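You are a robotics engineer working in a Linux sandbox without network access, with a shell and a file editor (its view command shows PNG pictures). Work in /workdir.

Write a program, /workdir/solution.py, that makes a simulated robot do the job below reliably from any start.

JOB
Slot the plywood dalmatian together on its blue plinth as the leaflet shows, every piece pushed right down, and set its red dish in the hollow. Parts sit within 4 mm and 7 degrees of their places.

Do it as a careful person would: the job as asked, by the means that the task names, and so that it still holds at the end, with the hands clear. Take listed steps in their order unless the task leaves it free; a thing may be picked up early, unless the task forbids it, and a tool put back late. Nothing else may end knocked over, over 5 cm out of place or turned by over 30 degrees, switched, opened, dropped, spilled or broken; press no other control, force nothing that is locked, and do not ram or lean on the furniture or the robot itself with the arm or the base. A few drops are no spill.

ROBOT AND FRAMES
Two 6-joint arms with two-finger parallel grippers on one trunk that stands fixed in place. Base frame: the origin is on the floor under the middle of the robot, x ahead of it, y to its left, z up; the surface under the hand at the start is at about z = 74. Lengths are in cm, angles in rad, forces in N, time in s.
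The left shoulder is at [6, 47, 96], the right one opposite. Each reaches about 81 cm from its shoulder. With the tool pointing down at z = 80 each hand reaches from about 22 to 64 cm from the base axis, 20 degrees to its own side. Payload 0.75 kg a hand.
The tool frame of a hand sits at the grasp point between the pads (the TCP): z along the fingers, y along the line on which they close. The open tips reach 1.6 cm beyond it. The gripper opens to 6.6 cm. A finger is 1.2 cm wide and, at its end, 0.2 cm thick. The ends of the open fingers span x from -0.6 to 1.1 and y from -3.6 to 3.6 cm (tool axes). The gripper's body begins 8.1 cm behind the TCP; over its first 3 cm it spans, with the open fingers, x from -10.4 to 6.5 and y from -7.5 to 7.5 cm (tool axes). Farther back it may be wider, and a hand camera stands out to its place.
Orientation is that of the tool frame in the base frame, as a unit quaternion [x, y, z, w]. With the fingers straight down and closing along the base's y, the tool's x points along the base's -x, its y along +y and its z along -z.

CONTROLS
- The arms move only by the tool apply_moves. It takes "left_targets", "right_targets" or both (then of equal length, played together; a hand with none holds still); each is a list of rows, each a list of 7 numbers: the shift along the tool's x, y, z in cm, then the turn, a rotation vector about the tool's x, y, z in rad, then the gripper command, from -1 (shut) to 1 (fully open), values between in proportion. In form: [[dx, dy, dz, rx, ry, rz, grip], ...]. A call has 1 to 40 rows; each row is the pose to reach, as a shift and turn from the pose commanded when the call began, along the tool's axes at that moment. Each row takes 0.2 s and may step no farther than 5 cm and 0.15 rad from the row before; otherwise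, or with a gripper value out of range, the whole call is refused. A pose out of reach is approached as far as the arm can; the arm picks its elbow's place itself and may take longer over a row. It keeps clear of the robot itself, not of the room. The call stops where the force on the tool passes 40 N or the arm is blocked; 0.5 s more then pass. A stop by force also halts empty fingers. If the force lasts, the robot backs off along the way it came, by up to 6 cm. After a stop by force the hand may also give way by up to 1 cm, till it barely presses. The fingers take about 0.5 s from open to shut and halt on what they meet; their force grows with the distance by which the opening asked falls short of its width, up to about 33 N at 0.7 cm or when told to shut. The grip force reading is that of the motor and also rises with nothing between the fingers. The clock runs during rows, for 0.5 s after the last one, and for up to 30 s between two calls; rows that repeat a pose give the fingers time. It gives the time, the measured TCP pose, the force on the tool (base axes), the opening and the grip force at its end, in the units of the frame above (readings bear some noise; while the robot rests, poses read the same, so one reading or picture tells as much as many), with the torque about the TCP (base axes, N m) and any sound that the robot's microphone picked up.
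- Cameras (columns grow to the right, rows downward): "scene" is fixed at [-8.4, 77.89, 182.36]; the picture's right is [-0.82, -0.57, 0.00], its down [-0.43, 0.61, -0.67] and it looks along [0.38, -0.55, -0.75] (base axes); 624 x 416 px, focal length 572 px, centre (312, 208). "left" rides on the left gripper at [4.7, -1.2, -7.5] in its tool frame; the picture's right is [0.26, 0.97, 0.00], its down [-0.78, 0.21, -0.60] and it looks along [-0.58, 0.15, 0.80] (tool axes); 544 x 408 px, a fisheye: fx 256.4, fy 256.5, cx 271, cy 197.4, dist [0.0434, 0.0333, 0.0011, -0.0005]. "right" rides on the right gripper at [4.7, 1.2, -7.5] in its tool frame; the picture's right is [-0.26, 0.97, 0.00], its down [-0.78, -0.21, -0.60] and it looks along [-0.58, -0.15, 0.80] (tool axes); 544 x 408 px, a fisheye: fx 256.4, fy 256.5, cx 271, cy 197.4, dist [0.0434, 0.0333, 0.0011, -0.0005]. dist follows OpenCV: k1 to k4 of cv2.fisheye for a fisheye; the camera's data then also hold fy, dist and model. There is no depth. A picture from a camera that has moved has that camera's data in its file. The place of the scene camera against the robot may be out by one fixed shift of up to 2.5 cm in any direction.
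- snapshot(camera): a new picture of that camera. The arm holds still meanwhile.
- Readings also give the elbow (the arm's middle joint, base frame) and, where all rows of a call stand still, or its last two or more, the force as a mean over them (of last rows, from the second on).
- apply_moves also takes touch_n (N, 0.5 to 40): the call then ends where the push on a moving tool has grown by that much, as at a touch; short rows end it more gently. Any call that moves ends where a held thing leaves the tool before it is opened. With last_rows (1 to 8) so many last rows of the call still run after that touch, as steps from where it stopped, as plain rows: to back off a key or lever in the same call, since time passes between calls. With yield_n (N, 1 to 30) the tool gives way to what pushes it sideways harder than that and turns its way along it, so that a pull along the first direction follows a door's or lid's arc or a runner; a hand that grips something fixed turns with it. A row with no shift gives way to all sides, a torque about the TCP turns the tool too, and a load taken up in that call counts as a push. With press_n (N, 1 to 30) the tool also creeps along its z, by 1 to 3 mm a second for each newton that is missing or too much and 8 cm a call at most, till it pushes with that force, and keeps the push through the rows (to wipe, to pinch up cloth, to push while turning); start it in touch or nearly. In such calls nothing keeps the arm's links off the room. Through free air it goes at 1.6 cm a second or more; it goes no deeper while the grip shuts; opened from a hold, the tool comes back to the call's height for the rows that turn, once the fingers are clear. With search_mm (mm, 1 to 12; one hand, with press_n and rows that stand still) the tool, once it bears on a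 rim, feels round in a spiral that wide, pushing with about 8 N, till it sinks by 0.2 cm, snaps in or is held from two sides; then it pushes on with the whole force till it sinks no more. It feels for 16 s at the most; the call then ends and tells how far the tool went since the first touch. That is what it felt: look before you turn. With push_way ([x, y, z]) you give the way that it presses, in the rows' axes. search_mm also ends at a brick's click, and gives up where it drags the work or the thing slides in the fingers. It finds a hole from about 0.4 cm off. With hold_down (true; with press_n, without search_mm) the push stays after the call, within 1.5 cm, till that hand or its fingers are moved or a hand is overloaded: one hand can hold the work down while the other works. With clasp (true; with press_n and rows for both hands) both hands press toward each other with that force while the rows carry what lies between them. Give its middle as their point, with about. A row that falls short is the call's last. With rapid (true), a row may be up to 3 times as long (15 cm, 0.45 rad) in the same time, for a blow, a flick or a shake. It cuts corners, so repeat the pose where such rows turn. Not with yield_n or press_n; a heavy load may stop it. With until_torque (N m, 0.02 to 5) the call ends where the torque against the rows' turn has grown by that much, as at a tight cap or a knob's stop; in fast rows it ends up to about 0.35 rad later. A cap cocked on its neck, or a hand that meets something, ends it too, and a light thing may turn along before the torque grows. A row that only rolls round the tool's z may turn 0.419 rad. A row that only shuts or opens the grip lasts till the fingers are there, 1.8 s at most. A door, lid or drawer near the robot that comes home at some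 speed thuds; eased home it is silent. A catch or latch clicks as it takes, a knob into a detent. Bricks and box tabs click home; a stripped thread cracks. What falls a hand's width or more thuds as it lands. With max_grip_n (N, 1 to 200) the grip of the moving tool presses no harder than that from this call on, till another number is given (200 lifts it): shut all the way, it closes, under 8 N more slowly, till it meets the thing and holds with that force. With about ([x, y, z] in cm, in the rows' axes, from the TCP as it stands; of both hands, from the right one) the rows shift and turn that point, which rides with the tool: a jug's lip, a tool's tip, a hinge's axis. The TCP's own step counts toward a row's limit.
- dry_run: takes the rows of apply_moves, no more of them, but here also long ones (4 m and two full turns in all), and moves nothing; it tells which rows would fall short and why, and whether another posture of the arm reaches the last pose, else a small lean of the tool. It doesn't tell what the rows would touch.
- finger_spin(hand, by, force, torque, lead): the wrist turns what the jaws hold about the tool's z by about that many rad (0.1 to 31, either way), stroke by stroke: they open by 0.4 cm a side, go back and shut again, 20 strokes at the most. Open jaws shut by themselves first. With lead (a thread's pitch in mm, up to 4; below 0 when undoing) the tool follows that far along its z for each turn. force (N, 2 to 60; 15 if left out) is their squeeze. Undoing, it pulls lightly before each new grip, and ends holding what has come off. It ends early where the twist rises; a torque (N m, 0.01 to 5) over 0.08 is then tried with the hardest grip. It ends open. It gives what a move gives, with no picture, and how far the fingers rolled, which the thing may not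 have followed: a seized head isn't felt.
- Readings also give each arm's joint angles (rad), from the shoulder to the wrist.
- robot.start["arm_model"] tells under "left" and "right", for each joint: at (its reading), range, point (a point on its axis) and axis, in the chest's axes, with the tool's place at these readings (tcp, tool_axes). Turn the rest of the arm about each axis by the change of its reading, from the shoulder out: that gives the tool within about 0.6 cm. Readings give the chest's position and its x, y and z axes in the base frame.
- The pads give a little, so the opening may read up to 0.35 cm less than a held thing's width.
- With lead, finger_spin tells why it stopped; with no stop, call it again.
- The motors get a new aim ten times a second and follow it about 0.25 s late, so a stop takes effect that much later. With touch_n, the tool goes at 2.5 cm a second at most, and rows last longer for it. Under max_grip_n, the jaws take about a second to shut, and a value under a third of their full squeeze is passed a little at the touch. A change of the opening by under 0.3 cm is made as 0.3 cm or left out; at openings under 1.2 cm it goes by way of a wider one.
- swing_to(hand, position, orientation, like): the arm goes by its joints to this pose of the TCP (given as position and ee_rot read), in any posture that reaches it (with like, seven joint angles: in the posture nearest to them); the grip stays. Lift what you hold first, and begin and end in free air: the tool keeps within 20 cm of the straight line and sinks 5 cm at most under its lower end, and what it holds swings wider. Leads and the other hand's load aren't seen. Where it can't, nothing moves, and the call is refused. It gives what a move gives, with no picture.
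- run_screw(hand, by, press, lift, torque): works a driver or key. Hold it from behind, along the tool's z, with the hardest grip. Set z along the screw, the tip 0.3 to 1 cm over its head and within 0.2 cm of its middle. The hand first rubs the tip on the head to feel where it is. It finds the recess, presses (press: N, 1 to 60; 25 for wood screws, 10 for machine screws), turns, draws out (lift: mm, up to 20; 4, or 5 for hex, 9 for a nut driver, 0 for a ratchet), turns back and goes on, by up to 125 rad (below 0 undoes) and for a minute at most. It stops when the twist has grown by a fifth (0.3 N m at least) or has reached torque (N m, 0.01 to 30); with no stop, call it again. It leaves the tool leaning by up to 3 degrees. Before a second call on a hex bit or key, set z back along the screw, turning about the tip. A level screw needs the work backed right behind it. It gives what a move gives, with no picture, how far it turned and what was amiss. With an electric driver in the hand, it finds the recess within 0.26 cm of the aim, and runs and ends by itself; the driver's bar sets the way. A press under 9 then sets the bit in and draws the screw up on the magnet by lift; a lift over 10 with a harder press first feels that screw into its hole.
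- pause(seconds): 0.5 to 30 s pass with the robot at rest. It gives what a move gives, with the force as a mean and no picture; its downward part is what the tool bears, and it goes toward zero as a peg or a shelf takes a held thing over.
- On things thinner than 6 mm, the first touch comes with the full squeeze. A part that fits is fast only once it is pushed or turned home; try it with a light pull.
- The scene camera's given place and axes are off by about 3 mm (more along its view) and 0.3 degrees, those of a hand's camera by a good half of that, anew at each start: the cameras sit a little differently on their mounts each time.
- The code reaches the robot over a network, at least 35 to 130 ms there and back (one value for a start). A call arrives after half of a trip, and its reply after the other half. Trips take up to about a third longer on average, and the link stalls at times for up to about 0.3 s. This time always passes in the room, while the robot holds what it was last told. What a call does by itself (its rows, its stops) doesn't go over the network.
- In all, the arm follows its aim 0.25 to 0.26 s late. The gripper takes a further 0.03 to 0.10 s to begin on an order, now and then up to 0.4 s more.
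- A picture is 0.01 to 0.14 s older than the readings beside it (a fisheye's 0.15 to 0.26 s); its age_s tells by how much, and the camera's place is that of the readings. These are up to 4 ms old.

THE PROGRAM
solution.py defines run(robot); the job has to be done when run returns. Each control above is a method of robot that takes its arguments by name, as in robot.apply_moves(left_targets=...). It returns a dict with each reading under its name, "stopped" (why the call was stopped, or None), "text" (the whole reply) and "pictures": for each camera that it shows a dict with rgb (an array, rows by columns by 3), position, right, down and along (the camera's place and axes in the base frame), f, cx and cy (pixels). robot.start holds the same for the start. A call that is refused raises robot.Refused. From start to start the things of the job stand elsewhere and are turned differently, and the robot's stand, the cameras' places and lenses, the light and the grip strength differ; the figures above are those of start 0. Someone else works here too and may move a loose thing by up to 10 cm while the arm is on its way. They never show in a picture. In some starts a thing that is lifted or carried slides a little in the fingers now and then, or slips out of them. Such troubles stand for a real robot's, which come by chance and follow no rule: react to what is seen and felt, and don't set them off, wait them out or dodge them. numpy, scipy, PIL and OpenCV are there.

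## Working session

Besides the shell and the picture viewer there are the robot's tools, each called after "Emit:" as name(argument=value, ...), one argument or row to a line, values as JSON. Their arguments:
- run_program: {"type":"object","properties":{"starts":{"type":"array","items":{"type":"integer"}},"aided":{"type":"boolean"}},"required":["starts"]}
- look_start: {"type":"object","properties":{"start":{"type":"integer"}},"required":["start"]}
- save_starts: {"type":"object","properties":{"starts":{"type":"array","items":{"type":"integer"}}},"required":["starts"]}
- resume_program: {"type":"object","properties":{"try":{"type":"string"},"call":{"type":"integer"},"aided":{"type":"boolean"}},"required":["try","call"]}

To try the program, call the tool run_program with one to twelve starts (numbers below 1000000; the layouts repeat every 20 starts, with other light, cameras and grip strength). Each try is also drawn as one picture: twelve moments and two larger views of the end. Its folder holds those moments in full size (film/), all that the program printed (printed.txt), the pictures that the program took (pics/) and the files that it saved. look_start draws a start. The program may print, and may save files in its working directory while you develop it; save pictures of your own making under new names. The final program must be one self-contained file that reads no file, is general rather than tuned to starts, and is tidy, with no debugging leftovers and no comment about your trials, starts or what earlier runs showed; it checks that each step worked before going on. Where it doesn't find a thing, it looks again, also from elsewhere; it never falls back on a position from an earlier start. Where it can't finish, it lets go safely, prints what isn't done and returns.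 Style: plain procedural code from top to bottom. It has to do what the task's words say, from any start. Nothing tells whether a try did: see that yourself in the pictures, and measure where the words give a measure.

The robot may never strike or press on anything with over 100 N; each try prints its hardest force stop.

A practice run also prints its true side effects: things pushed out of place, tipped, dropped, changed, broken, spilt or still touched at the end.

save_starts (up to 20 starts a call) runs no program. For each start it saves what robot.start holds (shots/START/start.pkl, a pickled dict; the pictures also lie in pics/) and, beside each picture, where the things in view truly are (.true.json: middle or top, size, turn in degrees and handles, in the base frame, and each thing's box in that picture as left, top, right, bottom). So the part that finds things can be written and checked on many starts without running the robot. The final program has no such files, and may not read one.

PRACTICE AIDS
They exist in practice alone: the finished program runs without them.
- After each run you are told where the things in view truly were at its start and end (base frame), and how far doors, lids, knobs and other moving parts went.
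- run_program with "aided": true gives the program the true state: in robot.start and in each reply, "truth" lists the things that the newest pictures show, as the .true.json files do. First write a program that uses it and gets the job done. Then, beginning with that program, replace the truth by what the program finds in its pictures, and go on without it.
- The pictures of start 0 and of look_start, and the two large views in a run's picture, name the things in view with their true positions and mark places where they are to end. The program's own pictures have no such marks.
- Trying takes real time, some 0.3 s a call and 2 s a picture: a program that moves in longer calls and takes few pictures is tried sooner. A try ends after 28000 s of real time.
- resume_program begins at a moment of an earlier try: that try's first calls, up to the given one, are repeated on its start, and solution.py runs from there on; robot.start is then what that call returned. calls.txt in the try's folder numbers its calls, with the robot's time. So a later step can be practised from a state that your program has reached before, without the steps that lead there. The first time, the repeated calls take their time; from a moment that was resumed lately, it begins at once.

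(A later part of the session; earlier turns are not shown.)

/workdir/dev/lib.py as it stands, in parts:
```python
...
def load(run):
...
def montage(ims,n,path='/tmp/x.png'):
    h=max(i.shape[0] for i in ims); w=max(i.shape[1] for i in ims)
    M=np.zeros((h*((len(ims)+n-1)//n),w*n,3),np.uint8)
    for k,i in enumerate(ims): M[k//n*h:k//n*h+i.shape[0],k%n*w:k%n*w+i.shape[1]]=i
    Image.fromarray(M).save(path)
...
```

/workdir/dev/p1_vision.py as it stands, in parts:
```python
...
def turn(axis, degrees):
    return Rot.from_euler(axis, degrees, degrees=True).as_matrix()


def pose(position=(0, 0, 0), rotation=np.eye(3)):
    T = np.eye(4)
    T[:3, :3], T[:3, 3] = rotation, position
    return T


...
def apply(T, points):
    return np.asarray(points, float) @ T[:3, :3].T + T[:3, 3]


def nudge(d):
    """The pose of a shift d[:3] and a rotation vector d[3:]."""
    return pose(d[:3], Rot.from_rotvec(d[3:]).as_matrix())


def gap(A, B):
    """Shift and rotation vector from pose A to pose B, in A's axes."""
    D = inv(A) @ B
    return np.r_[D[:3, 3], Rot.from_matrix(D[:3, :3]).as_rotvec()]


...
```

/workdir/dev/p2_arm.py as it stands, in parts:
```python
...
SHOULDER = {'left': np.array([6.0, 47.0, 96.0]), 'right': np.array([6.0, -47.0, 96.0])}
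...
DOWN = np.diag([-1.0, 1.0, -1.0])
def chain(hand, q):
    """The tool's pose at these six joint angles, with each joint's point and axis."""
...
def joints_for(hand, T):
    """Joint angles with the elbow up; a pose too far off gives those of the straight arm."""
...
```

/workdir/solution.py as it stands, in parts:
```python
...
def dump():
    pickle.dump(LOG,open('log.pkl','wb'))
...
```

View /workdir/start0/pics/000_scene.png

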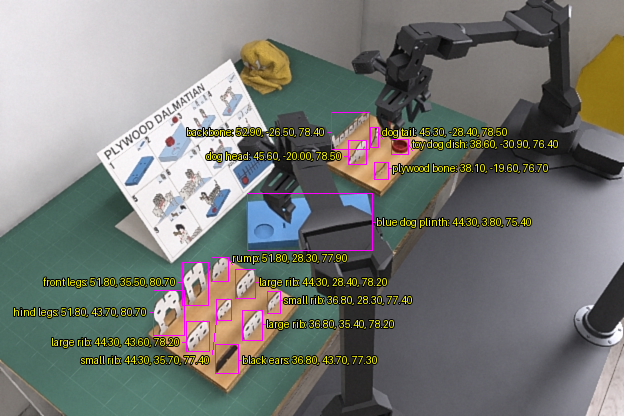

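```bash
cd /workdir; ls shots/0 shots/0/pics; cat shots/0/pics/*scene*.true.json | head -c 3000; echo; python3 - <<'E'
import json,glob,pickle,numpy as np
for s in range(20):
    T={}
    for f in glob.glob(f'shots/{s}/pics/*.true.json'):
        d=json.load(open(f))
        d=d if isinstance(d,list) else d.get('things',d)
        for t in d: T.setdefault(t['name'],t)
    g=lambda n:(np.round(T[n]['centre'][:2],1).tolist(),T[n].get('yaw')) if n in T else None
    st=pickle.load(open(f'shots/{s}/start.pkl','rb'))
    print(s,'P',g('blue dog plinth'),'hind',g('hind legs'),'back',g('backbone'),'L',st['left_position'],'R',st['right_position'])
E
```

```text
shots/0:
pics
start.pkl

shots/0/pics:
000_left.json
000_left.png
000_left.true.json
000_right.json
000_right.png
000_right.true.json
000_scene.json
000_scene.png
000_scene.true.json
{"time_s": 0.0, "things": [{"name": "blue dog plinth", "centre": [44.3, 3.8, 75.4], "size": [30.0, 13.0, 2.8], "yaw": -140.0, "tilt": 0, "foot_top_z": [74.0, 76.8], "box": [247, 193, 372, 250]}, {"name": "hind legs", "centre": [51.8, 43.7, 80.7], "size": [7.0, 0.4, 11.0], "yaw": -90.0, "tilt": 0, "foot_top_z": [75.2, 86.2], "box": [153, 290, 184, 335]}, {"name": "front legs", "centre": [51.8, 35.5, 80.7], "size": [6.0, 0.4, 11.0], "yaw": -90.0, "tilt": 0, "foot_top_z": [75.2, 86.2], "box": [182, 262, 208, 305]}, {"name": "rump", "centre": [51.8, 28.3, 77.9], "size": [5.2, 0.4, 5.5], "yaw": -90.0, "tilt": 0, "foot_top_z": [75.2, 80.7], "box": [211, 257, 228, 281]}, {"name": "large rib", "centre": [44.3, 43.6, 78.2], "size": [5.8, 0.4, 6.0], "yaw": -90.0, "tilt": 1, "foot_top_z": [75.1, 81.2], "box": [186, 321, 209, 351]}, {"name": "small rib", "centre": [44.3, 35.7, 77.4], "size": [4.2, 0.4, 4.4], "yaw": -90.0, "tilt": 1, "foot_top_z": [75.1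, 79.6], "box": [216, 299, 231, 320]}, {"name": "large rib", "centre": [44.3, 28.4, 78.2], "size": [5.8, 0.4, 6.0], "yaw": -90.0, "tilt": 1, "foot_top_z": [75.1, 81.2], "box": [235, 269, 255, 298]}, {"name": "black ears", "centre": [36.8, 43.7, 77.3], "size": [6.4, 0.4, 4.1], "yaw": -90.0, "tilt": 0, "foot_top_z": [75.2, 79.3], "box": [215, 344, 238, 373]}, {"name": "large rib", "centre": [36.8, 35.4, 78.2], "size": [5.8, 0.4, 6.0], "yaw": -90.0, "tilt": 1, "foot_top_z": [75.1, 81.2], "box": [242, 310, 262, 340]}, {"name": "small rib", "centre": [36.8, 28.3, 77.4], "size": [4.2, 0.4, 4.4], "yaw": -90.0, "tilt": 1, "foot_top_z": [75.1, 79.6], "box": [267, 291, 280, 313]}, {"name": "backbone", "centre": [52.9, -26.5, 78.4], "size": [22.0, 0.4, 6.4], "yaw": -92.0, "tilt": 0, "foot_top_z": [75.2, 81.6], "box": [331, 112, 369, 149]}, {"name": "dog head", "centre": [45.6, -20.0, 78.5], "size": [7.8, 0.4, 6.6], "yaw": -92.0, "tilt": 0, "foot_top_z": [75.2, 81.8], "box": [348, 140, 366, 164]}, {"name": "dog tail", "centre": [45.3, -28.4, 78.5], "size": [3.1, 0.4, 6.6], "yaw": -92.0, "tilt": 0, "foot_top_z": [75.2, 81.8], "box": [370, 127, 378, 147]}, {"name": "red collar", "centre": [45.0, -34.6, 77.7], "size": [4.6, 0.4, 5.1], "yaw": -92.0, "tilt": 1, "foot_top_z": [75.1, 80.3]}, {"name": "plywood bone", "centre": [38.1, -19.6, 76.7], "size": [6.0, 0.4, 2.9], "yaw": -92.0, "tilt": 0, "foot_top_z": [75.2, 78.1], "box": [374, 162, 388, 179]}, {"name": "toy dog dish", "centre": [38.6, -30.9, 76.4], "size": [4.6, 4.6, 2.4], "yaw": -92.0, "tilt": 0, "foot_top_z": [75.2, 77.6], "box": [391, 139, 408, 154]}]}
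0 P ([44.3, 3.8], -140.0) hind ([51.8, 43.7], -90.0) back ([52.9, -26.5], -92.0) L [36.84, 19.68, 99.8] R [28.25, -5.67, 106.2]
1 P ([38.1, 12.3], -87.0) hind ([46.8, 48.7], -90.0) back ([50.4, -19.4], -90.0) L [32.87, 32.49, 108.52] R [35.05, -1.36, 97.67]
2 P ([49.5, 0.3], -98.0) hind ([56.8, 38.7], -90.0) back ([57.7, -30.4], -89.0) L [33.06, 12.52, 103.64] R [31.92, -15.23, 103.5]
3 P ([41.6, 0.6], 2.0) hind ([46.8, 38.7], -90.0) back ([47.2, -29.6], -94.0) L [39.76, 19.6, 99.31] R [32.97, -12.37, 98.42]
4 P ([47.6, 11.5], -98.0) hind ([51.8, 48.7], -90.0) back ([55.1, -20.2], -83.0) L [35.36, 22.26, 100.91] R [34.83, -3.99, 95.59]
5 P ([43.3, 2.6], 10.0) hind ([51.8, 43.7], -90.0) back ([52.5, -26.8], -93.0) L [37.92, 17.48, 98.27] R [27.99, -6.96, 105.95]
6 P ([42.3, 2.1], -161.0) hind ([51.8, 43.7], -90.0) back ([54.1, -25.8], -90.0) L [31.82, 15.52, 102.21] R [32.93, -12.62, 103.85]
7 P ([44.4, 4.7], -22.0) hind ([51.8, 43.7], -90.0) back ([53.7, -30.8], -109.0) L [30.67, 17.66, 106.98] R [28.04, -6.86, 107.54]
8 P ([39.1, 9.7], 81.0) hind ([46.8, 48.7], -90.0) back ([49.8, -22.0], -95.0) L [39.95, 26.22, 105.09] R [34.57, -6.64, 101.07]
9 P ([35.9, 9.0], -79.0) hind ([46.8, 48.7], -90.0) back ([49.2, -22.4], -96.0) L [42.15, 31.25, 105.45] R [28.26, -5.55, 107.31]
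10 P ([43.4, 5.7], -15.0) hind ([51.8, 48.7], -90.0) back ([51.8, -19.5], -90.0) L [35.29, 22.54, 107.75] R [33.86, -9.57, 99.26]
11 P ([45.7, 14.6], -134.0) hind ([51.8, 53.7], -90.0) back ([52.3, -15.6], -89.0) L [43.92, 38.64, 102.96] R [35.0, 0.54, 95.58]
12 P ([52.7, 3.1], -148.0) hind ([61.8, 43.7], -90.0) back ([64.6, -25.0], -92.0) L [26.67, 11.34, 107.17] R [33.05, -12.27, 101.08]
13 P ([39.3, 9.4], -106.0) hind ([46.8, 48.7], -90.0) back ([48.4, -21.2], -86.0) L [42.69, 31.21, 101.86] R [28.47, -4.29, 104.34]
14 P ([42.5, 5.5], -37.0) hind ([51.8, 43.7], -90.0) back ([53.2, -24.8], -88.0) L [30.79, 17.44, 106.9] R [33.5, -10.87, 102.04]
15 P ([41.7, 16.5], -92.0) hind ([46.8, 53.7], -90.0) back ([47.3, -14.1], -82.0) L [43.14, 39.44, 103.76] R [34.84, -4.25, 95.65]
16 P ([49.2, -4.0], 178.0) hind ([56.8, 38.7], -90.0) back ([56.8, -31.8], -92.0) L [27.6, 8.67, 105.57] R [30.58, -17.83, 107.74]
17 P ([49.5, 8.6], -127.0) hind ([56.8, 48.7], -90.0) back ([56.9, -23.6], -99.0) L [34.64, 23.44, 106.94] R [34.48, -7.03, 100.97]
18 P ([37.4, 9.4], -91.0) hind ([47.3, 48.7], -89.0) back ([47.7, -19.5], -84.0) L [41.1, 37.08, 108.31] R [34.12, -8.78, 101.5]
19 P ([43.6, 10.0], -62.0) hind ([56.8, 48.7], -90.0) back ([57.7, -20.3], -89.0) L [34.32, 23.9, 107.75] R [34.76, -4.85, 95.72]
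```

```bash
cd /workdir; python3 - <<'E'
exec(open('dev/lib.py').read())
L=pickle.load(open('runs/005_start3/log.pkl','rb'))
print([k for k in L[0][1]])
for t,r,c in L[1:3]: print(t,{k:v for k,v in r.items() if k not in('pictures','truth')})
res=[]
for t,r,c in L:
    if 'left_position' in r:
        for h in ('left','right'):
            q=np.delete(r[h+'_joint angles'],2); T=chain(h,q)[0]
            Tr=pose(r[h+'_position'],Rot.from_quat(r[h+'_ee_rot']).as_matrix())
            res.append(np.r_[T[:3,3]-Tr[:3,3],gap(T,Tr)[3:]*1e3,(joints_for(h,Tr)-q)*1e3])
res=np.array(res); print(res.mean(0),res.std(0),sep='\n')
V=load('004_start3'); print([(i,v['tag'],v['hand']) for i,v in enumerate(V)])
V=load('006_start3'); print([(i,v['tag'],v['hand']) for i,v in enumerate(V)])
E
```

```text
['stopped', 'text', 'clock', 'left_position', 'left_ee_rot', 'left_force', 'left_wrist_torque', 'left_gripper_width', 'left_grasp_force', 'left_joint angles', 'left_elbow', 'right_position', 'right_ee_rot', 'right_force', 'right_wrist_torque', 'right_gripper_width', 'right_grasp_force', 'right_joint angles', 'right_elbow', 'chest position', 'chest axes', 'truth', 'pictures', 'arm_model']
 {'stopped': None, 'text': "clock: 1.8\nleft_position: [39.84, 19.52, 99.29]\nleft_ee_rot: [0.001, 1.0, 0.004, -0.005]\nleft_force: [3.7, -2.8, 1.1]\nleft_wrist_torque: [0.03, 0.04, 0.02]\nleft_gripper_width: 6.6\nleft_grasp_force: 0.0\nleft_joint angles: [0.681, 0.283, 0.0, 1.417, 0.0, 1.456, 0.677]\nleft_elbow: [17.0, 38.1, 123.11]\nright_position: [30.07, -24.78, 104.71]\nright_ee_rot: [0.002, 1.0, 0.003, -0.002]\nright_force: [3.5, 4.6, 1.1]\nright_wrist_torque: [0.0, -0.02, -0.05]\nright_gripper_width: 6.6\nright_grasp_force: 0.0\nright_joint angles: [0.742, -0.105, 0.0, 1.735, 0.007, 1.511, 0.744]\nright_elbow: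 [8.11, -45.1, 126.51]\nright joints allow a turn about the tool's z of: [2.269, -3.665]\nchest position: [0.03, 0.0, 96.01]\nchest axes: [[1.0, 0.0, 0.0], [0.0, 1.0, 0.0], [0.0, 0.0, 1.0]]", 'clock': 1.8, 'left_position': [39.84, 19.52, 99.29], 'left_ee_rot': [0.001, 1.0, 0.004, -0.005], 'left_force': [3.7, -2.8, 1.1], 'left_wrist_torque': [0.03, 0.04, 0.02], 'left_gripper_width': 6.6, 'left_grasp_force': 0.0, 'left_joint angles': [0.681, 0.283, 0.0, 1.417, 0.0, 1.456, 0.677], 'left_elbow': [17.0, 38.1, 123.11], 'right_position': [30.07, -24.78, 104.71], 'right_ee_rot': [0.002, 1.0, 0.003, -0.002], 'right_force': [3.5, 4.6, 1.1], 'right_wrist_torque': [0.0, -0.02, -0.05], 'right_gripper_width': 6.6, 'right_grasp_force': 0.0, 'right_joint angles': [0.742, -0.105, 0.0, 1.735, 0.007, 1.511, 0.744], 'right_elbow': [8.11, -45.1, 126.51], "right joints allow a turn about the tool's z of": [2.269, -3.665], 'chest position': [0.03, 0.0, 96.01], 'chest axes': [[1.0, 0.0, 0.0], [0.0, 1.0, 0.0], [0.0, 0.0, 1.0]]}
 {'stopped': None, 'text': "clock: 4.5\nleft_position: [30.88, 2.32, 84.45]\nleft_ee_rot: [0.378, 0.922, 0.037, -0.079]\nleft_force: [-4.8, 8.2, 0.6]\nleft_mean force: [-4.43, 7.13, 0.09]\nleft_wrist_torque: [-0.08, -0.06, 0.04]\nleft_gripper_width: 6.6\nleft_grasp_force: 0.0\nleft_joint angles: [1.047, 0.805, 0.0, 1.051, 0.038, 1.457, 0.26]\nleft_elbow: [18.9, 24.7, 112.48]\nright_position: [30.04, -24.81, 104.68]\nright_ee_rot: [0.002, 1.0, 0.002, -0.002]\nright_force: [3.5, 3.0, 1.6]\nright_mean force: [3.59, 3.68, 1.53]\nright_wrist_torque: [0.03, -0.03, -0.06]\nright_gripper_width: 6.6\nright_grasp_force: 0.0\nright_joint angles: [0.742, -0.105, 0.0, 1.737, 0.007, 1.511, 0.744]\nright_elbow: [8.0, -45.09, 126.49]\nleft joints allow a turn about the tool's z of: [3.316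, -2.793]\nchest position: [0.03, 0.0, 96.01]\nchest axes: [[1.0, 0.0, 0.0], [0.0, 1.0, 0.0], [0.0, 0.0, 1.0]]", 'clock': 4.5, 'left_position': [30.88, 2.32, 84.45], 'left_ee_rot': [0.378, 0.922, 0.037, -0.079], 'left_force': [-4.8, 8.2, 0.6], 'left_mean force': [-4.43, 7.13, 0.09], 'left_wrist_torque': [-0.08, -0.06, 0.04], 'left_gripper_width': 6.6, 'left_grasp_force': 0.0, 'left_joint angles': [1.047, 0.805, 0.0, 1.051, 0.038, 1.457, 0.26], 'left_elbow': [18.9, 24.7, 112.48], 'right_position': [30.04, -24.81, 104.68], 'right_ee_rot': [0.002, 1.0, 0.002, -0.002], 'right_force': [3.5, 3.0, 1.6], 'right_mean force': [3.59, 3.68, 1.53], 'right_wrist_torque': [0.03, -0.03, -0.06], 'right_gripper_width': 6.6, 'right_grasp_force': 0.0, 'right_joint angles': [0.742, -0.105, 0.0, 1.737, 0.007, 1.511, 0.744], 'right_elbow': [8.0, -45.09, 126.49], "left joints allow a turn about the tool's z of": [3.316, -2.793], 'chest position': [0.03, 0.0, 96.01], 'chest axes': [[1.0, 0.0, 0.0], [0.0, 1.0, 0.0], [0.0, 0.0, 1.0]]}
[-0.01  0.   -0.    0.26 -0.88 -0.03  0.12  0.03 -0.08 -0.42 -0.41  0.91]
[0.02 0.02 0.03 1.11 1.16 1.39 0.8  0.86 1.18 1.43 1.24 1.37]
[(0, 'leaf', 'left'), (1, 'leaf', 'left'), (2, 'leaf', 'left'), (3, 'leaf', 'right'), (4, 'leaf', 'right'), (5, 'leaf', 'right'), (6, 'leaf', 'right'), (7, 'leaf', 'right'), (8, 'leaf', 'right'), (9, 'piece', 'left'), (10, 'piece', 'left'), (11, 'piece', 'left'), (12, 'piece', 'left'), (13, 'piece', 'left'), (14, 'piece', 'left'), (15, 'piece', 'left'), (16, 'piece', 'left'), (17, 'piece', 'left'), (18, 'piece', 'right'), (19, 'piece', 'right'), (20, 'piece', 'right'), (21, 'piece', 'right'), (22, 'piece', 'right'), (23, 'piece', 'right'), (24, 'piece', 'right'), (25, 'piece', 'right')]
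[(0, 'grip rump', 'left'), (1, 'grip large rib', 'left'), (2, 'grip small rib', 'left'), (3, 'grip black ears', 'left'), (4, 'over', 'left'), (5, 'flat rump', 'left'), (6, 'flat rump', 'left'), (7, 'flat rump', 'left'), (8, 'flat rump', 'left'), (9, 'flat large rib', 'left'), (10, 'flat large rib', 'left'), (11, 'flat large rib', 'left'), (12, 'flat large rib', 'left'), (13, 'flat small rib', 'left'), (14, 'flat small rib', 'left'), (15, 'flat small rib', 'left'), (16, 'flat small rib', 'left'), (17, 'flat black ears', 'left'), (18, 'flat black ears', 'left'), (19, 'flat black ears', 'left'), (20, 'flat black ears', 'left')]
```

```bash
cd /workdir; python3 - <<'E'
exec(open('dev/lib.py').read())
V=load('004_start3')
montage([np.rot90(v['picture']['rgb'],2)[100:] for v in V[20:26]],3)
for v in V[18:26]: print(v['camera'][:3,3],[(t['name'],t['centre'],t['yaw']) for t in v['truth'] if 'bone' in t['name'] or 'dish' in t['name'] or 'rack' in t['name']])
E
```

```text
[ 34.62 -23.16  89.98] [('backbone', [47.2, -29.6, 78.4], -94.0), ('plywood bone', [32.8, -22.3, 76.7], -94.0), ('toy dog dish', [32.8, -33.5, 76.4], -94.0)]
[ 34.29 -29.87  89.22] [('backbone', [47.2, -29.6, 78.4], -94.0), ('plywood bone', [32.8, -22.3, 76.7], -94.0), ('toy dog dish', [32.8, -33.5, 76.4], -94.0)]
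[ 33.75 -36.86  89.11] [('backbone', [47.2, -29.6, 78.4], -94.0), ('plywood bone', [32.8, -22.3, 76.7], -94.0), ('toy dog dish', [32.8, -33.5, 76.4], -94.0)]
[ 26.13 -37.97  89.25] [('backbone', [47.2, -29.6, 78.4], -94.0), ('plywood bone', [32.8, -22.3, 76.7], -94.0), ('toy dog dish', [32.8, -33.5, 76.4], -94.0)]
[ 26.33 -32.28  89.41] [('backbone', [47.2, -29.6, 78.4], -94.0), ('plywood bone', [32.8, -22.3, 76.7], -94.0), ('toy dog dish', [32.8, -33.5, 76.4], -94.0)]
[ 26.56 -24.19  89.67] [('backbone', [47.2, -29.6, 78.4], -94.0), ('plywood bone', [32.8, -22.3, 76.7], -94.0), ('toy dog dish', [32.8, -33.5, 76.4], -94.0)]
[ 20.15 -22.83  89.31] [('backbone', [47.2, -29.6, 78.4], -94.0), ('plywood bone', [32.8, -22.3, 76.7], -94.0), ('toy dog dish', [32.8, -33.5, 76.4], -94.0)]
[ 20.09 -33.77  89.55] [('backbone', [47.2, -29.6, 78.4], -94.0), ('plywood bone', [32.8, -22.3, 76.7], -94.0), ('toy dog dish', [32.8, -33.5, 76.4], -94.0)]
```

View /tmp/x.png

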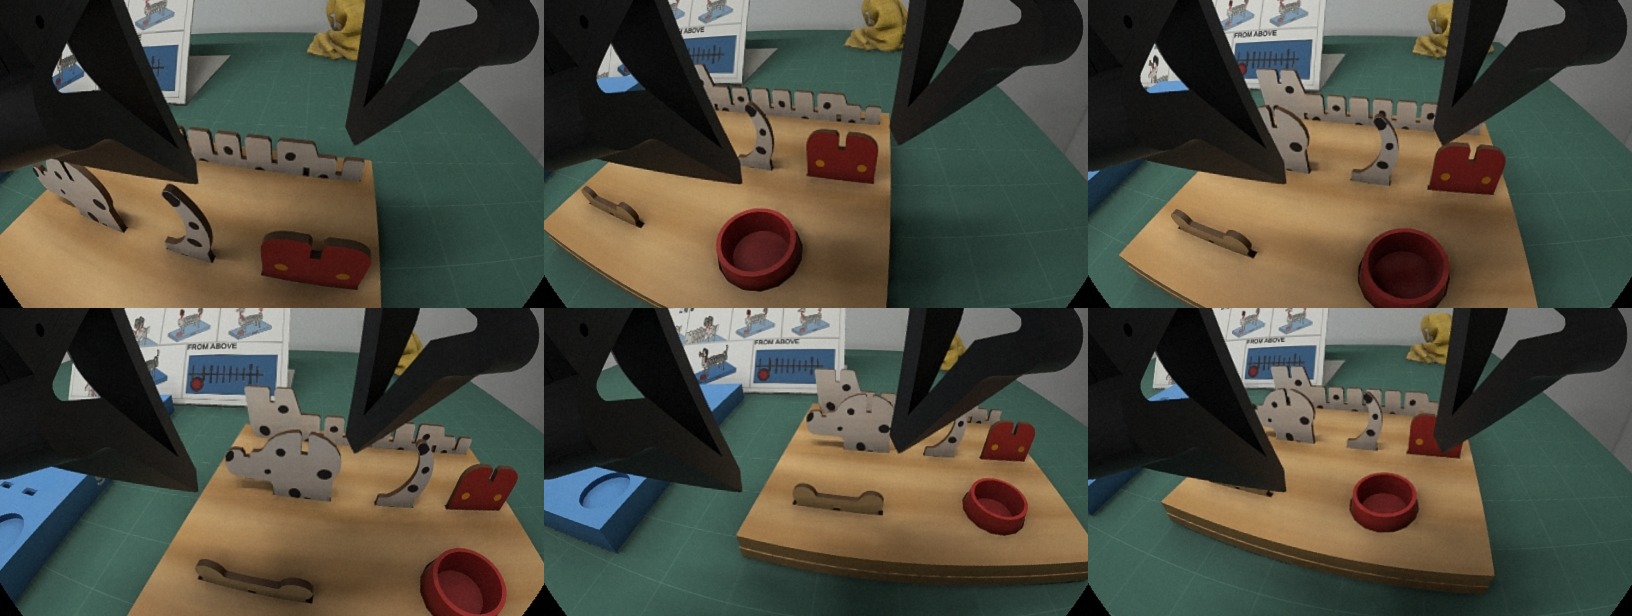

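```bash
cd /workdir/dev; cat > p0_head.py <<'E'
import cv2
import numpy as np
from scipy.spatial.transform import Rotation as Rot

TABLE_Z = 74.0
PIXEL = 0.0
EDGE_NOISE = 1.2
HANDS = ('left', 'right')

E
cat > t1.py <<'E'
import pickle, time
np.set_printoptions(precision=2,suppress=True,linewidth=200)
ARM={}
LOG=[]
G={}
def note(r,tag=''):
    if 'left_position' in r:
        G['r']=r
        for h in HANDS:
            a=ARM.setdefault(h,{})
            a['read']=pose(r[h+'_position'],Rot.from_quat(r[h+'_ee_rot']).as_matrix())
            a['q']=joints_for(h,a['read'])
    LOG.append((tag,{k:v for k,v in r.items()},{h:ARM[h].get('cmd') for h in HANDS}))
def send(robot,h,qs,grip,tag='',hold=1,**kw):
    a=ARM[h]; T0=chain(h,a['cmd'])[0]
    rows=[[float(x) for x in gap(T0,chain(h,q)[0])]+[grip] for q in qs]
    rows+=[rows[-1]]*hold
    r=robot.apply_moves(**{h+'_targets':rows},**kw)
    a['cmd']=qs[-1]; note(r,tag)
    if r['stopped'] or 'as far as' in r['text']:
        print('STOP',r['stopped'],[l for l in r['text'].split('\n') if ': [' not in l]); a['cmd']=a['q'].copy()
    return r
def line(h,A,B,step=3.0):
    d=gap(A,B); n=max(1,int(np.ceil(max(np.linalg.norm(d[:3])/step,np.linalg.norm(d[3:])/0.12))))
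    return [joints_for(h,A@nudge(d*k/n)) for k in range(1,n+1)]
def goto(robot,h,T,grip,step=3.0,tag='',**kw):
    return send(robot,h,line(h,chain(h,ARM[h]['cmd'])[0],T,step),grip,tag,**kw)
def leaning(p,az,tilt):
    """camera side toward azimuth az, wrist leaning that way"""
    return pose(p,turn('z',az-180)@turn('y',-tilt)@DOWN)
def truth(r,name): return [t for t in r['truth'] if t['name']==name]
def run(robot):
    note(robot.start,'start')
    for h in HANDS: ARM[h]['cmd']=ARM[h]['q'].copy()
    P=truth(robot.start,'blue dog plinth')[0]; B=pose(P['centre'],turn('z',P['yaw']))
    goto(robot,'left',leaning((30,40,100),180,0),1)
    rng=np.random.default_rng(0); h='right'; a=ARM[h]
    half=np.array([5,13,7,3,4,3])*1e-3; bias=np.array([0,13,-12,0,6,0])*1e-3
    for base in (leaning((42,0,92),230,30),leaning((45,-25,90),270,20)):
        goto(robot,h,base,-1)
        for k in range(14):
            T=base@nudge(np.r_[rng.normal(0,0.3,3),rng.normal(0,0.005,3)]); qt=joints_for(h,T); out=[]
            for it in range(4):
                d=qt-a['q']; s=np.where(np.abs(d)>0.6e-3,np.sign(d),0); q0=a['q'].copy()
                cmd=np.where(s!=0,qt-bias+s*half,a['cmd'])
                send(robot,h,[(a['cmd']+cmd)/2,cmd],-1,'fine')
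                e=a['q']-a['cmd']
                miss=np.where(s!=0,e-(bias-s*half),0)
                bias+=0.5*miss; half-=0.3*s*miss
                out.append(round(float(np.linalg.norm(a['read'][:3,3]-T[:3,3])),2))
            print(out,(bias*1e3).round(0),(half*1e3).round(0))
    # drag by the top
    ends=[apply(B,(u,0,1.4)) for u in (-12,12)]
    p=min(ends,key=lambda p:np.linalg.norm(p-SHOULDER[h])); az=np.degrees(np.arctan2(*(SHOULDER[h]-p)[1::-1]))
    for depth,way in ((1.0,1),(2.0,-1)):
        P=truth(robot.snapshot(camera='scene'),'blue dog plinth')[0]; B=pose(P['centre'],turn('z',P['yaw'])); print(P)
        p=min([apply(B,(u,0,1.4)) for u in (-12,12)],key=lambda p:np.linalg.norm(p-SHOULDER[h]))
        goto(robot,h,leaning(p+(0,0,6),az,15),-1)
        for z in np.arange(3,1.6-depth-.6,-.4):
            r=goto(robot,h,leaning(p+(0,0,z),az,15),-1,hold=2); print(round(z,1),a['read'][:3,3]-p,r['right_force'])
        for k in range(1,5):
            r=goto(robot,h,leaning(p+(0,0,z)+B[:3,1]*k*1.5*way,az,15),-1,step=.5,hold=2); print('drag',k,a['read'][:3,3]-p,r['right_force'],truth(robot.snapshot(camera='scene'),'blue dog plinth')[0])
        T=chain(h,a['cmd'])[0]; T[2,3]+=6; goto(robot,h,T,-1)
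    pickle.dump(LOG,open('log.pkl','wb'))
E
cat p0_head.py p1_vision.py p2_arm.py t1.py > ../solution.py
```

```text
(no output)
```

Emit:
run_program(
  starts=[3],
  aided=true,
)

```text
start 3: the program ran to its end; ended at 179 s after 155 calls; force stops 0; side effects: none; picture: runs/007_start3/film.png
truly, at the start (base frame, cm): blue dog plinth middle [41.6, 0.6, 75.4], turned 2.0 degrees; hind legs middle [46.8, 38.7, 80.7], turned -90.0 degrees; front legs middle [46.8, 30.5, 80.7], turned -90.0 degrees; rump middle [46.8, 23.3, 77.9], turned -90.0 degrees; large rib middle [39.3, 38.7, 78.2], turned -90.0 degrees; small rib middle [39.3, 30.7, 77.4], turned -90.0 degrees; large rib middle [39.3, 23.5, 78.2], turned -90.0 degrees; black ears middle [31.8, 38.7, 77.3], turned -90.0 degrees; large rib middle [31.8, 30.5, 78.2], turned -90.0 degrees; small rib middle [31.8, 23.3, 77.4], turned -90.0 degrees; backbone middle [47.2, -29.6, 78.4], turned -94.0 degrees; dog head middle [40.2, -22.9, 78.5], turned -94.0 degrees; dog tail middle [39.6, -31.2, 78.5], turned -94.0 degrees; red collar middle [39.1, -37.5, 77.7], turned -94.0 degrees; plywood bone middle [32.8, -22.3, 76.7], turned -94.0 degrees; toy dog dish middle [32.8, -33.5, 76.4], turned -94.0 degrees
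truly, at the end (base frame, cm): blue dog plinth middle [41.5, 0.3, 75.4], turned 3.0 degrees; hind legs middle [46.8, 38.7, 80.7], turned -90.0 degrees; front legs middle [46.8, 30.5, 80.7], turned -90.0 degrees; rump middle [46.8, 23.3, 77.9], turned -90.0 degrees; large rib middle [39.3, 38.7, 78.2], turned -90.0 degrees; small rib middle [39.3, 30.7, 77.4], turned -90.0 degrees; large rib middle [39.3, 23.5, 78.2], turned -90.0 degrees; black ears middle [31.8, 38.7, 77.3], turned -90.0 degrees; large rib middle [31.8, 30.5, 78.2], turned -90.0 degrees; small rib middle [31.8, 23.3, 77.4], turned -90.0 degrees; backbone middle [47.2, -29.6, 78.4], turned -94.0 degrees; dog head middle [40.2, -22.9, 78.5], turned -94.0 degrees; dog tail middle [39.6, -31.2, 78.5], turned -94.0 degrees; red collar middle [39.1, -37.5, 77.7], turned -94.0 degrees; plywood bone middle [32.8, -22.3, 76.7], turned -94.0 degrees; toy dog dish middle [32.8, -33.5, 76.4], turned -94.0 degrees
 6. 0. 0. 1.]
[0.35, 0.19, 0.1, 0.2] [-0.  4. -1. 13.  3. -9.] [ 6.  9.  6.  2. -1.  2.]
{'name': 'blue dog plinth', 'centre': [41.6, 0.6, 75.4], 'size': [30.0, 13.0, 2.8], 'yaw': 2.0, 'tilt': 0, 'foot_top_z': [74.0, 76.8]}
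3.0 [0.21 0.33 3.52] [-0.9, -1.0, 3.0]
2.6 [0.26 0.44 3.29] [-0.9, 0.7, 2.1]
2.2 [0.28 0.45 2.96] [0.4, 0.3, 2.3]
1.8 [0.27 0.46 2.52] [0.5, -0.3, 2.2]
1.4 [0.32 0.52 2.27] [-0.7, -1.5, 5.6]
1.0 [0.36 0.59 2.26] [-1.6, -2.6, 8.7]
0.6 [0.38 0.63 2.25] [-3.2, -6.1, 14.3]
0.2 [0.49 0.78 2.25] [-5.0, -10.0, 20.4]
drag 1 [0.88 1.78 2.27] [-4.1, -12.5, 19.9] {'name': 'blue dog plinth', 'centre': [41.6, 0.6, 75.4], 'size': [30.0, 13.0, 2.8], 'yaw': 2.0, 'tilt': 0, 'foot_top_z': [74.0, 76.8]}
drag 2 [1.28 3.17 2.26] [-3.9, -13.0, 19.1] {'name': 'blue dog plinth', 'centre': [41.6, 0.6, 75.4], 'size': [30.0, 13.0, 2.8], 'yaw': 2.0, 'tilt': 0, 'foot_top_z': [74.0, 76.8]}
drag 3 [1.55 4.41 2.23] [-3.0, -13.8, 19.0] {'name': 'blue dog plinth', 'centre': [41.6, 0.6, 75.4], 'size': [30.0, 13.0, 2.8], 'yaw': 2.0, 'tilt': 0, 'foot_top_z': [74.0, 76.8]}
drag 4 [1.69 5.85 2.26] [-3.1, -13.1, 18.2] {'name': 'blue dog plinth', 'centre': [41.6, 0.6, 75.4], 'size': [30.0, 13.0, 2.8], 'yaw': 2.0, 'tilt': 0, 'foot_top_z': [74.0, 76.8]}
{'name': 'blue dog plinth', 'centre': [41.6, 0.6, 75.4], 'size': [30.0, 13.0, 2.8], 'yaw': 2.0, 'tilt': 0, 'foot_top_z': [74.0, 76.8]}
3.0 [0.01 0.45 3.53] [0.2, 0.1, 1.6]
2.6 [-0.01  0.4   3.03] [0.0, 0.5, 2.3]
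2.2 [0.   0.39 2.6 ] [-0.8, -1.1, 1.7]
1.8 [0.03 0.44 2.27] [-1.2, -2.1, 5.0]
1.4 [0.06 0.47 2.26] [-3.3, -3.2, 8.2]
1.0 [0.13 0.59 2.24] [-3.3, -5.4, 11.2]
0.6 [0.16 0.63 2.26] [-4.4, -8.3, 17.2]
0.2 [0.23 0.76 2.22] [-5.2, -10.2, 20.9]
-0.2 [0.29 0.84 2.23] [-6.4, -12.4, 25.0]
-0.6 [0.34 0.96 2.24] [-7.5, -15.0, 27.6]
drag 1 [0.41 0.91 2.32] [0.7, 6.4, 18.4] {'name': 'blue dog plinth', 'centre': [41.6, 0.6, 75.4], 'size': [30.0, 13.0, 2.8], 'yaw': 2.0, 'tilt': 0, 'foot_top_z': [74.0, 76.8]}
drag 2 [ 0.3  -0.02  2.33] [2.6, 11.7, 15.6] {'name': 'blue dog plinth', 'centre': [41.6, 0.5, 75.4], 'size': [30.0, 13.0, 2.8], 'yaw': 2.0, 'tilt': 0, 'foot_top_z': [74.0, 76.8]}
drag 3 [ 0.24 -2.14  1.71] [0.1, 8.8, 12.9] {'name': 'blue dog plinth', 'centre': [41.6, 0.5, 75.4], 'size': [30.0, 13.0, 2.8], 'yaw': 3.0, 'tilt': 0, 'foot_top_z': [74.0, 76.8]}
drag 4 [ 0.23 -3.33  1.71] [1.2, 10.1, 13.5] {'name': 'blue dog plinth', 'centre': [41.6, 0.5, 75.4], 'size': [30.0, 13.0, 2.8], 'yaw': 3.0, 'tilt': 0, 'foot_top_z': [74.0, 76.8]}
```

```bash
cd /workdir; head -28 runs/007_start3/printed.txt; python3 - <<'E'
exec(open('dev/lib.py').read())
L=pickle.load(open('runs/007_start3/log.pkl','rb'))
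prev=None
np.set_printoptions(precision=1,suppress=True,linewidth=200,formatter={'float':lambda x:f'{x:6.1f}'})
n=0
for t,r,c in L:
    if t=='fine':
        q=joints_for('right',pose(r['right_position'],Rot.from_quat(r['right_ee_rot']).as_matrix()))
        if prev is not None and n<50: print('dcmd',(c['right']-prev[1])*1e3,'dq',(q-prev[0])*1e3,'e',(q-c['right'])*1e3); n+=1
        prev=(q,c['right'])
E
```

```text
[0.26, 0.12, 0.12, 0.2] [-2.  9. -4.  4.  3. -0.] [ 4. 15. 12. -2.  2.  3.]
[0.22, 0.11, 0.12, 0.17] [-1.  7.  0.  2.  2. -5.] [ 5. 14. 10.  5.  0.  7.]
[0.15, 0.18, 0.1, 0.16] [ 0.  7.  1.  1.  5. -3.] [ 5. 14. 10.  3.  3.  3.]
[0.06, 0.36, 0.16, 0.15] [ 1.  7. -1.  1.  9. -1.] [ 5. 14.  5.  3. -3.  4.]
[0.19, 0.13, 0.18, 0.08] [-3.  7.  2.  5.  4. -3.] [ 5. 14.  5.  1. -1.  2.]
[0.16, 0.09, 0.1, 0.3] [-3.  6.  2.  3.  3. -2.] [ 5. 15.  9. -2.  3.  1.]
[0.18, 0.18, 0.13, 0.13] [ 1.  7. -2. -2.  5. -2.] [ 5. 15.  8. -0. -1.  3.]
[0.13, 0.15, 0.16, 0.15] [-1.  7.  1. -1.  3. -3.] [ 5. 15.  9. -1.  2. -0.]
[0.15, 0.05, 0.18, 0.07] [-2.  5.  4.  1.  1.  4.] [ 5. 14.  8. -4.  3. -1.]
[0.19, 0.12, 0.15, 0.11] [-1.  5.  2. -3.  4. -0.] [ 5. 13.  6. -1. -1.  1.]
[0.18, 0.27, 0.11, 0.13] [-2.  8.  1. -1. -0.  0.] [ 5. 14.  6. -2. -1.  2.]
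[0.16, 0.27, 0.15, 0.19] [ 1.  9. -2.  0.  5.  0.] [ 4. 13.  6.  2. -3.  1.]
[0.29, 0.06, 0.05, 0.06] [ 1.  9. -3.  1. 11. -3.] [ 4. 15. 10.  3.  0.  4.]
[0.37, 0.15, 0.28, 0.35] [ 0.  7. -1. -2.  2. -2.] [ 6. 12.  5. -0. -1.  3.]
[0.33, 0.16, 0.04, 0.17] [ -1.   6.  -1.  11.   1. -10.] [ 5. 12.  7.  8. -0.  4.]
[0.13, 0.23, 0.04, 0.15] [ -2.   6.  -1.  11.   5. -10.] [ 5. 11.  6.  0.  3.  4.]
[0.28, 0.13, 0.28, 0.28] [ -3.   0.   3.  15.   1. -11.] [ 5. 10.  8.  2.  5.  4.]
[0.23, 0.32, 0.32, 0.11] [ -0.   1.   9.  16.  -3. -11.] [5. 9. 8. 1. 3. 3.]
[0.21, 0.13, 0.11, 0.09] [-3.  5.  6. 13. -2. -9.] [ 6. 11. 10.  1.  1.  3.]
[0.09, 0.05, 0.13, 0.18] [-1.  4.  7. 13. -2. -4.] [ 6. 11.  9.  2. -1.  2.]
[0.16, 0.13, 0.24, 0.08] [ 0.  3.  7. 13.  2. -5.] [ 6. 11. 10.  2.  0.  2.]
[0.12, 0.13, 0.24, 0.06] [-3.  3.  9. 13. -0. -9.] [ 5. 12. 11.  2.  2.  6.]
[0.17, 0.14, 0.21, 0.1] [ 0.  6.  3. 12.  1. -6.] [ 7. 12. 10.  1.  2.  3.]
[0.1, 0.13, 0.06, 0.04] [ 1.  6.  3. 11.  0. -3.] [ 5. 11.  9. -1.  1.  1.]
[0.1, 0.13, 0.08, 0.1] [ 0.  4.  5. 13. -5. -5.] [ 5. 10. 10. -0.  4.  3.]
[0.16, 0.2, 0.21, 0.33] [ -1.   3.   6.  15.  -0. -10.] [ 5.  9.  5. -1. -0. -2.]
[0.08, 0.1, 0.06, 0.07] [ -5.   4.   4.  16.   5. -11.] [5. 9. 6. 0. 0. 1.]
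[0.35, 0.19, 0.1, 0.2] [-0.  4. -1. 13.  3. -9.] [ 6.  9.  6.  2. -1.  2.]
dcmd [  10.6    2.6   -3.9    7.1    9.2    5.1] dq [  -0.3    1.4   -0.6   17.7    5.4   -0.4] e [  -9.0   -4.4    3.2    8.0    0.3   -7.7]
dcmd [   2.7    1.5   -3.4   -5.1    0.0    3.8] dq [   1.8    0.7   -0.9   -0.6    0.5    0.3] e [  -9.8   -5.3    5.7   12.5    0.8  -11.3]
dcmd [   1.2    1.0   -2.7   -9.2    0.0    3.6] dq [   5.8   -0.2    0.2  -20.7    2.4   12.9] e [  -5.2   -6.4    8.6    1.0    3.2   -1.9]
dcmd [   0.0  -48.5   47.6   10.8  -13.0  -15.8] dq [   1.8  -21.7   30.0   -2.3  -10.1    0.8] e [  -3.4   20.4   -9.0  -12.0    6.1   14.7]
dcmd [  -7.6   31.4  -25.0   14.5   -0.7   -9.5] dq [  -1.0    3.3   -4.8   22.9   -3.9  -21.5] e [   3.2   -7.8   11.2   -3.6    2.9    2.6]
dcmd [  -0.6    0.7   -1.6   -8.6    5.9   15.5] dq [   0.2    0.8   -1.9   -0.9    5.7    3.4] e [   4.1   -7.7   10.9    4.2    2.7   -9.5]
dcmd [  -0.8    0.0    0.0   -3.2   -4.0    5.0] dq [  -0.6    1.7   -3.8    0.7   -5.0    0.9] e [   4.2   -6.0    7.0    8.0    1.7  -13.6]
dcmd [  -7.3   21.8  -61.5   -1.0   42.4  -21.2] dq [  -6.7   17.2  -47.8   -0.5   33.0  -10.0] e [   4.8  -10.6   20.7    8.5   -7.7   -2.5]
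dcmd [  -0.5    2.3   -7.9   -1.1    7.5   15.7] dq [   0.1    6.7  -19.7  -12.1   17.2   13.5] e [   5.4   -6.3    8.8   -2.5    1.9   -4.6]
dcmd [  -0.6  -31.2   28.7   12.9   -7.7  -13.7] dq [  -0.4    0.1    4.4   12.5   -0.1   -6.2] e [   5.6   25.0  -15.5   -2.8    9.6    2.9]
dcmd [   0.0   -3.1    4.4   -4.7   -6.2   -2.2] dq [  -1.7   -7.8   11.7    3.2   -6.8   -6.1] e [   3.9   20.2   -8.2    5.1    8.9   -1.0]
dcmd [  23.1   -7.1   37.5  -30.5  -32.1   43.5] dq [  14.6   -6.6   38.8  -31.7  -36.3   40.0] e [  -4.7   20.7   -6.9    3.9    4.7   -4.5]
dcmd [ -11.0    0.0  -20.9    0.0    7.4   -6.6] dq [   0.2   -1.0  -11.2   -2.3   11.2   -1.9] e [   6.5   19.8    2.8    1.6    8.4    0.2]
dcmd [  -0.6   28.1   20.6    6.3   -5.6    0.0] dq [  -1.2    1.2   12.8   -0.5   -9.4    2.4] e [   5.9   -7.1   -5.0   -5.3    4.7    2.6]
dcmd [   0.0    0.0  -14.4    2.4    0.4   -0.1] dq [  -1.0    2.2   -5.9    5.9    8.3    0.8] e [   4.9   -4.9    3.5   -1.8   12.6    3.5]
dcmd [  -9.9  -36.8   23.5   22.6   -3.2  -30.7] dq [ -13.1  -13.7   16.0   29.0  -12.0  -37.6] e [   1.7   18.2   -4.0    4.7    3.7   -3.4]
dcmd [  11.6   28.4  -10.5   -7.7   -4.5    8.3] dq [   2.0    2.1    0.5   -5.2   -6.1    7.0] e [  -7.9   -8.1    7.1    7.1    2.1   -4.8]
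dcmd [   1.9    0.0   -2.2   -1.5    7.0   -3.5] dq [   0.7    2.6   -2.4   -2.1   10.1    0.7] e [  -9.1   -5.6    6.9    6.5    5.2   -0.5]
dcmd [   1.3  -26.2    0.0    0.0    1.1   -1.2] dq [   2.6    0.5   -3.4   -5.9   -1.5   -1.4] e [  -7.7   21.1    3.5    0.6    2.6   -0.8]
dcmd [   0.0   46.3  -41.0   -9.7   22.3   11.7] dq [   0.3   13.0  -25.4   -4.7   14.3    2.5] e [  -7.4  -12.2   19.0    5.6   -5.4  -10.0]
dcmd [ -10.3    3.7   -9.8    3.2    8.2    4.3] dq [  -0.9    7.8  -16.9    5.7   13.8    1.0] e [   1.9   -8.1   11.9    8.2    0.2  -13.2]
dcmd [   0.0  -31.6   18.9   -3.4   -4.6    3.5] dq [  -0.3    0.2   -0.5    1.2    4.8   -2.9] e [   1.6   23.6   -7.5   12.8    9.6  -19.7]
dcmd [   0.0   -2.6    4.1   -4.8   -6.6    5.8] dq [   0.3   -6.1    4.5  -19.3  -11.1   26.1] e [   2.0   20.2   -7.1   -1.6    5.1    0.6]
dcmd [  12.4   33.2   10.8   -4.6  -16.4   -1.7] dq [   6.1    4.8   14.4   -2.0  -22.0    0.8] e [  -4.4   -8.2   -3.5    1.0   -0.5    3.1]
dcmd [ -10.6    0.0  -19.3    3.9    6.3   -2.8] dq [   0.2    4.3  -10.0   -0.6   13.2    0.8] e [   6.4   -3.9    5.8   -3.4    6.4    6.8]
dcmd [  -3.0  -29.5   17.9    4.3   -2.8   -3.5] dq [  -3.1    0.1   -1.3    6.9   -2.9   -9.7] e [   6.3   25.6  -13.3   -0.9    6.3    0.6]
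dcmd [  -0.5   -3.8    6.3   -1.6   -3.3    8.6] dq [  -1.3   -7.7    9.8   -2.8   -5.6    2.3] e [   5.5   21.7   -9.8   -2.0    4.0   -5.6]
dcmd [  12.8   -9.5   20.0   13.8    3.2   -9.0] dq [   0.5   -9.7   21.1   15.9    0.2   -2.0] e [  -6.8   21.5   -8.6    0.1    1.1    1.4]
dcmd [   2.0   30.4  -16.5    0.0    3.5    0.0] dq [   3.4    1.2    2.1   -1.3    0.8    1.4] e [  -5.3   -7.7    9.9   -1.2   -1.6    2.8]
dcmd [ -11.6    0.0   -2.9    0.0    2.9   -0.3] dq [  -3.4    1.2   -3.5    2.9    5.2   -9.0] e [   2.9   -6.4    9.3    1.7    0.6   -5.9]
dcmd [  11.3  -29.8    0.0   -0.2   -3.9    7.7] dq [   2.7   -2.4   -3.5   -4.5    1.6   11.6] e [  -5.8   21.0    5.8   -2.5    6.2   -2.1]
dcmd [   1.6   -5.2   33.1    3.2  -20.1  -10.6] dq [   0.4   -9.8   23.2   12.7  -22.3  -16.5] e [  -7.0   16.4   -4.0    7.0    4.0   -7.9]
dcmd [   0.9   30.0  -18.3    0.4    4.9    0.2] dq [   1.7    2.5    1.0   -9.8   -3.1   12.2] e [  -6.2  -11.1   15.2   -3.3   -4.0    4.1]
dcmd [   0.0    1.8   -4.1   -5.8    3.7    1.7] dq [  -0.3    4.5   -2.7    2.4    0.1   -3.5] e [  -6.5   -8.4   16.6    4.9   -7.7   -1.1]
dcmd [   0.0  -28.0   -1.9    0.0    3.6   -3.5] dq [   2.4   -0.5   -7.5   -7.4   10.8    1.7] e [  -4.1   19.1   11.0   -2.5   -0.5    4.1]
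dcmd [ -12.7   45.6  -43.5   -3.9   17.6   -5.8] dq [  -3.7   19.5  -40.0   -1.1    8.5   -7.2] e [   4.9   -6.9   14.5    0.3   -9.6    2.7]
dcmd [  -1.3  -27.6   -2.0   -2.5    6.3    0.0] dq [  -2.6    0.6  -11.2   -5.2   20.9   -1.4] e [   3.6   21.3    5.3   -2.4    5.0    1.3]
dcmd [  10.8   -1.8   19.7   -5.4  -12.8   -1.6] dq [   0.6   -5.1   11.4   -4.1  -16.4   -0.2] e [  -6.6   17.9   -3.0   -1.1    1.4    2.8]
dcmd [   0.0   28.2  -13.2    5.0    3.0    1.4] dq [   0.3    2.7   -1.9    3.6    7.0   -3.8] e [  -6.3   -7.6    8.3   -2.4    5.4   -2.5]
dcmd [ -21.9    7.1   12.6   20.2   -3.0  -19.7] dq [ -13.3    3.4    3.1   25.6   -9.7  -15.3] e [   2.3  -11.3   -1.2    2.9   -1.2    1.9]
dcmd [  10.5    3.0  -12.0    0.8   -1.1   -0.5] dq [   0.8    8.8   -3.1   -2.4    4.5    1.1] e [  -7.5   -5.5    7.7   -0.4    4.4    3.6]
dcmd [   0.5  -29.3   10.4   -1.9    0.0   -1.4] dq [   1.2   -1.8   -2.1   -4.3   -2.1    1.9] e [  -6.8   22.0   -4.8   -2.8    2.3    6.9]
dcmd [   0.0   -2.6    2.4   -2.9   -0.4   -2.9] dq [   0.4   -2.1    1.0    0.4   -2.5   -9.0] e [  -6.4   22.6   -6.1    0.5    0.2    0.8]
dcmd [  12.0  -23.9   42.4    4.0  -14.0   21.1] dq [  15.9  -22.7   40.1   -4.2   -8.6   22.3] e [  -2.5   23.8   -8.4   -7.8    5.6    2.0]
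dcmd [ -10.3   -1.2    2.2    6.9   -5.4   -3.7] dq [  -1.2   -4.1    2.8   12.3   -3.8   -4.5] e [   6.6   20.9   -7.8   -2.4    7.1    1.2]
dcmd [  -2.6   29.4    0.0   -2.4   -2.3    1.4] dq [  -3.6    0.8    8.3    1.9  -11.7    0.2] e [   5.6   -7.7    0.5    1.9   -2.3   -0.1]
dcmd [   0.0    1.5  -14.3   -4.5    5.4    0.9] dq [  -0.4    5.7  -11.9   -3.7   17.4    0.5] e [   5.2   -3.5    2.9    2.7    9.7   -0.5]
dcmd [ -10.0    8.0   -7.3   -0.8   -4.5   -9.2] dq [ -10.2    2.8    2.1   -4.8  -10.4   -3.5] e [   5.0   -8.7   12.3   -1.4    3.8    5.2]
dcmd [   8.6    3.6   -7.0    4.6   -2.1   -3.3] dq [   1.1    6.1  -11.0   -2.1   -1.5    1.4] e [  -2.5   -6.2    8.3   -8.0    4.4    9.9]
dcmd [   0.0  -29.0   17.8    4.6   -0.9   -4.4] dq [  -0.8   -0.2   -1.0   11.2    2.9  -13.9] e [  -3.3   22.6  -10.6   -1.4    8.2    0.4]
```

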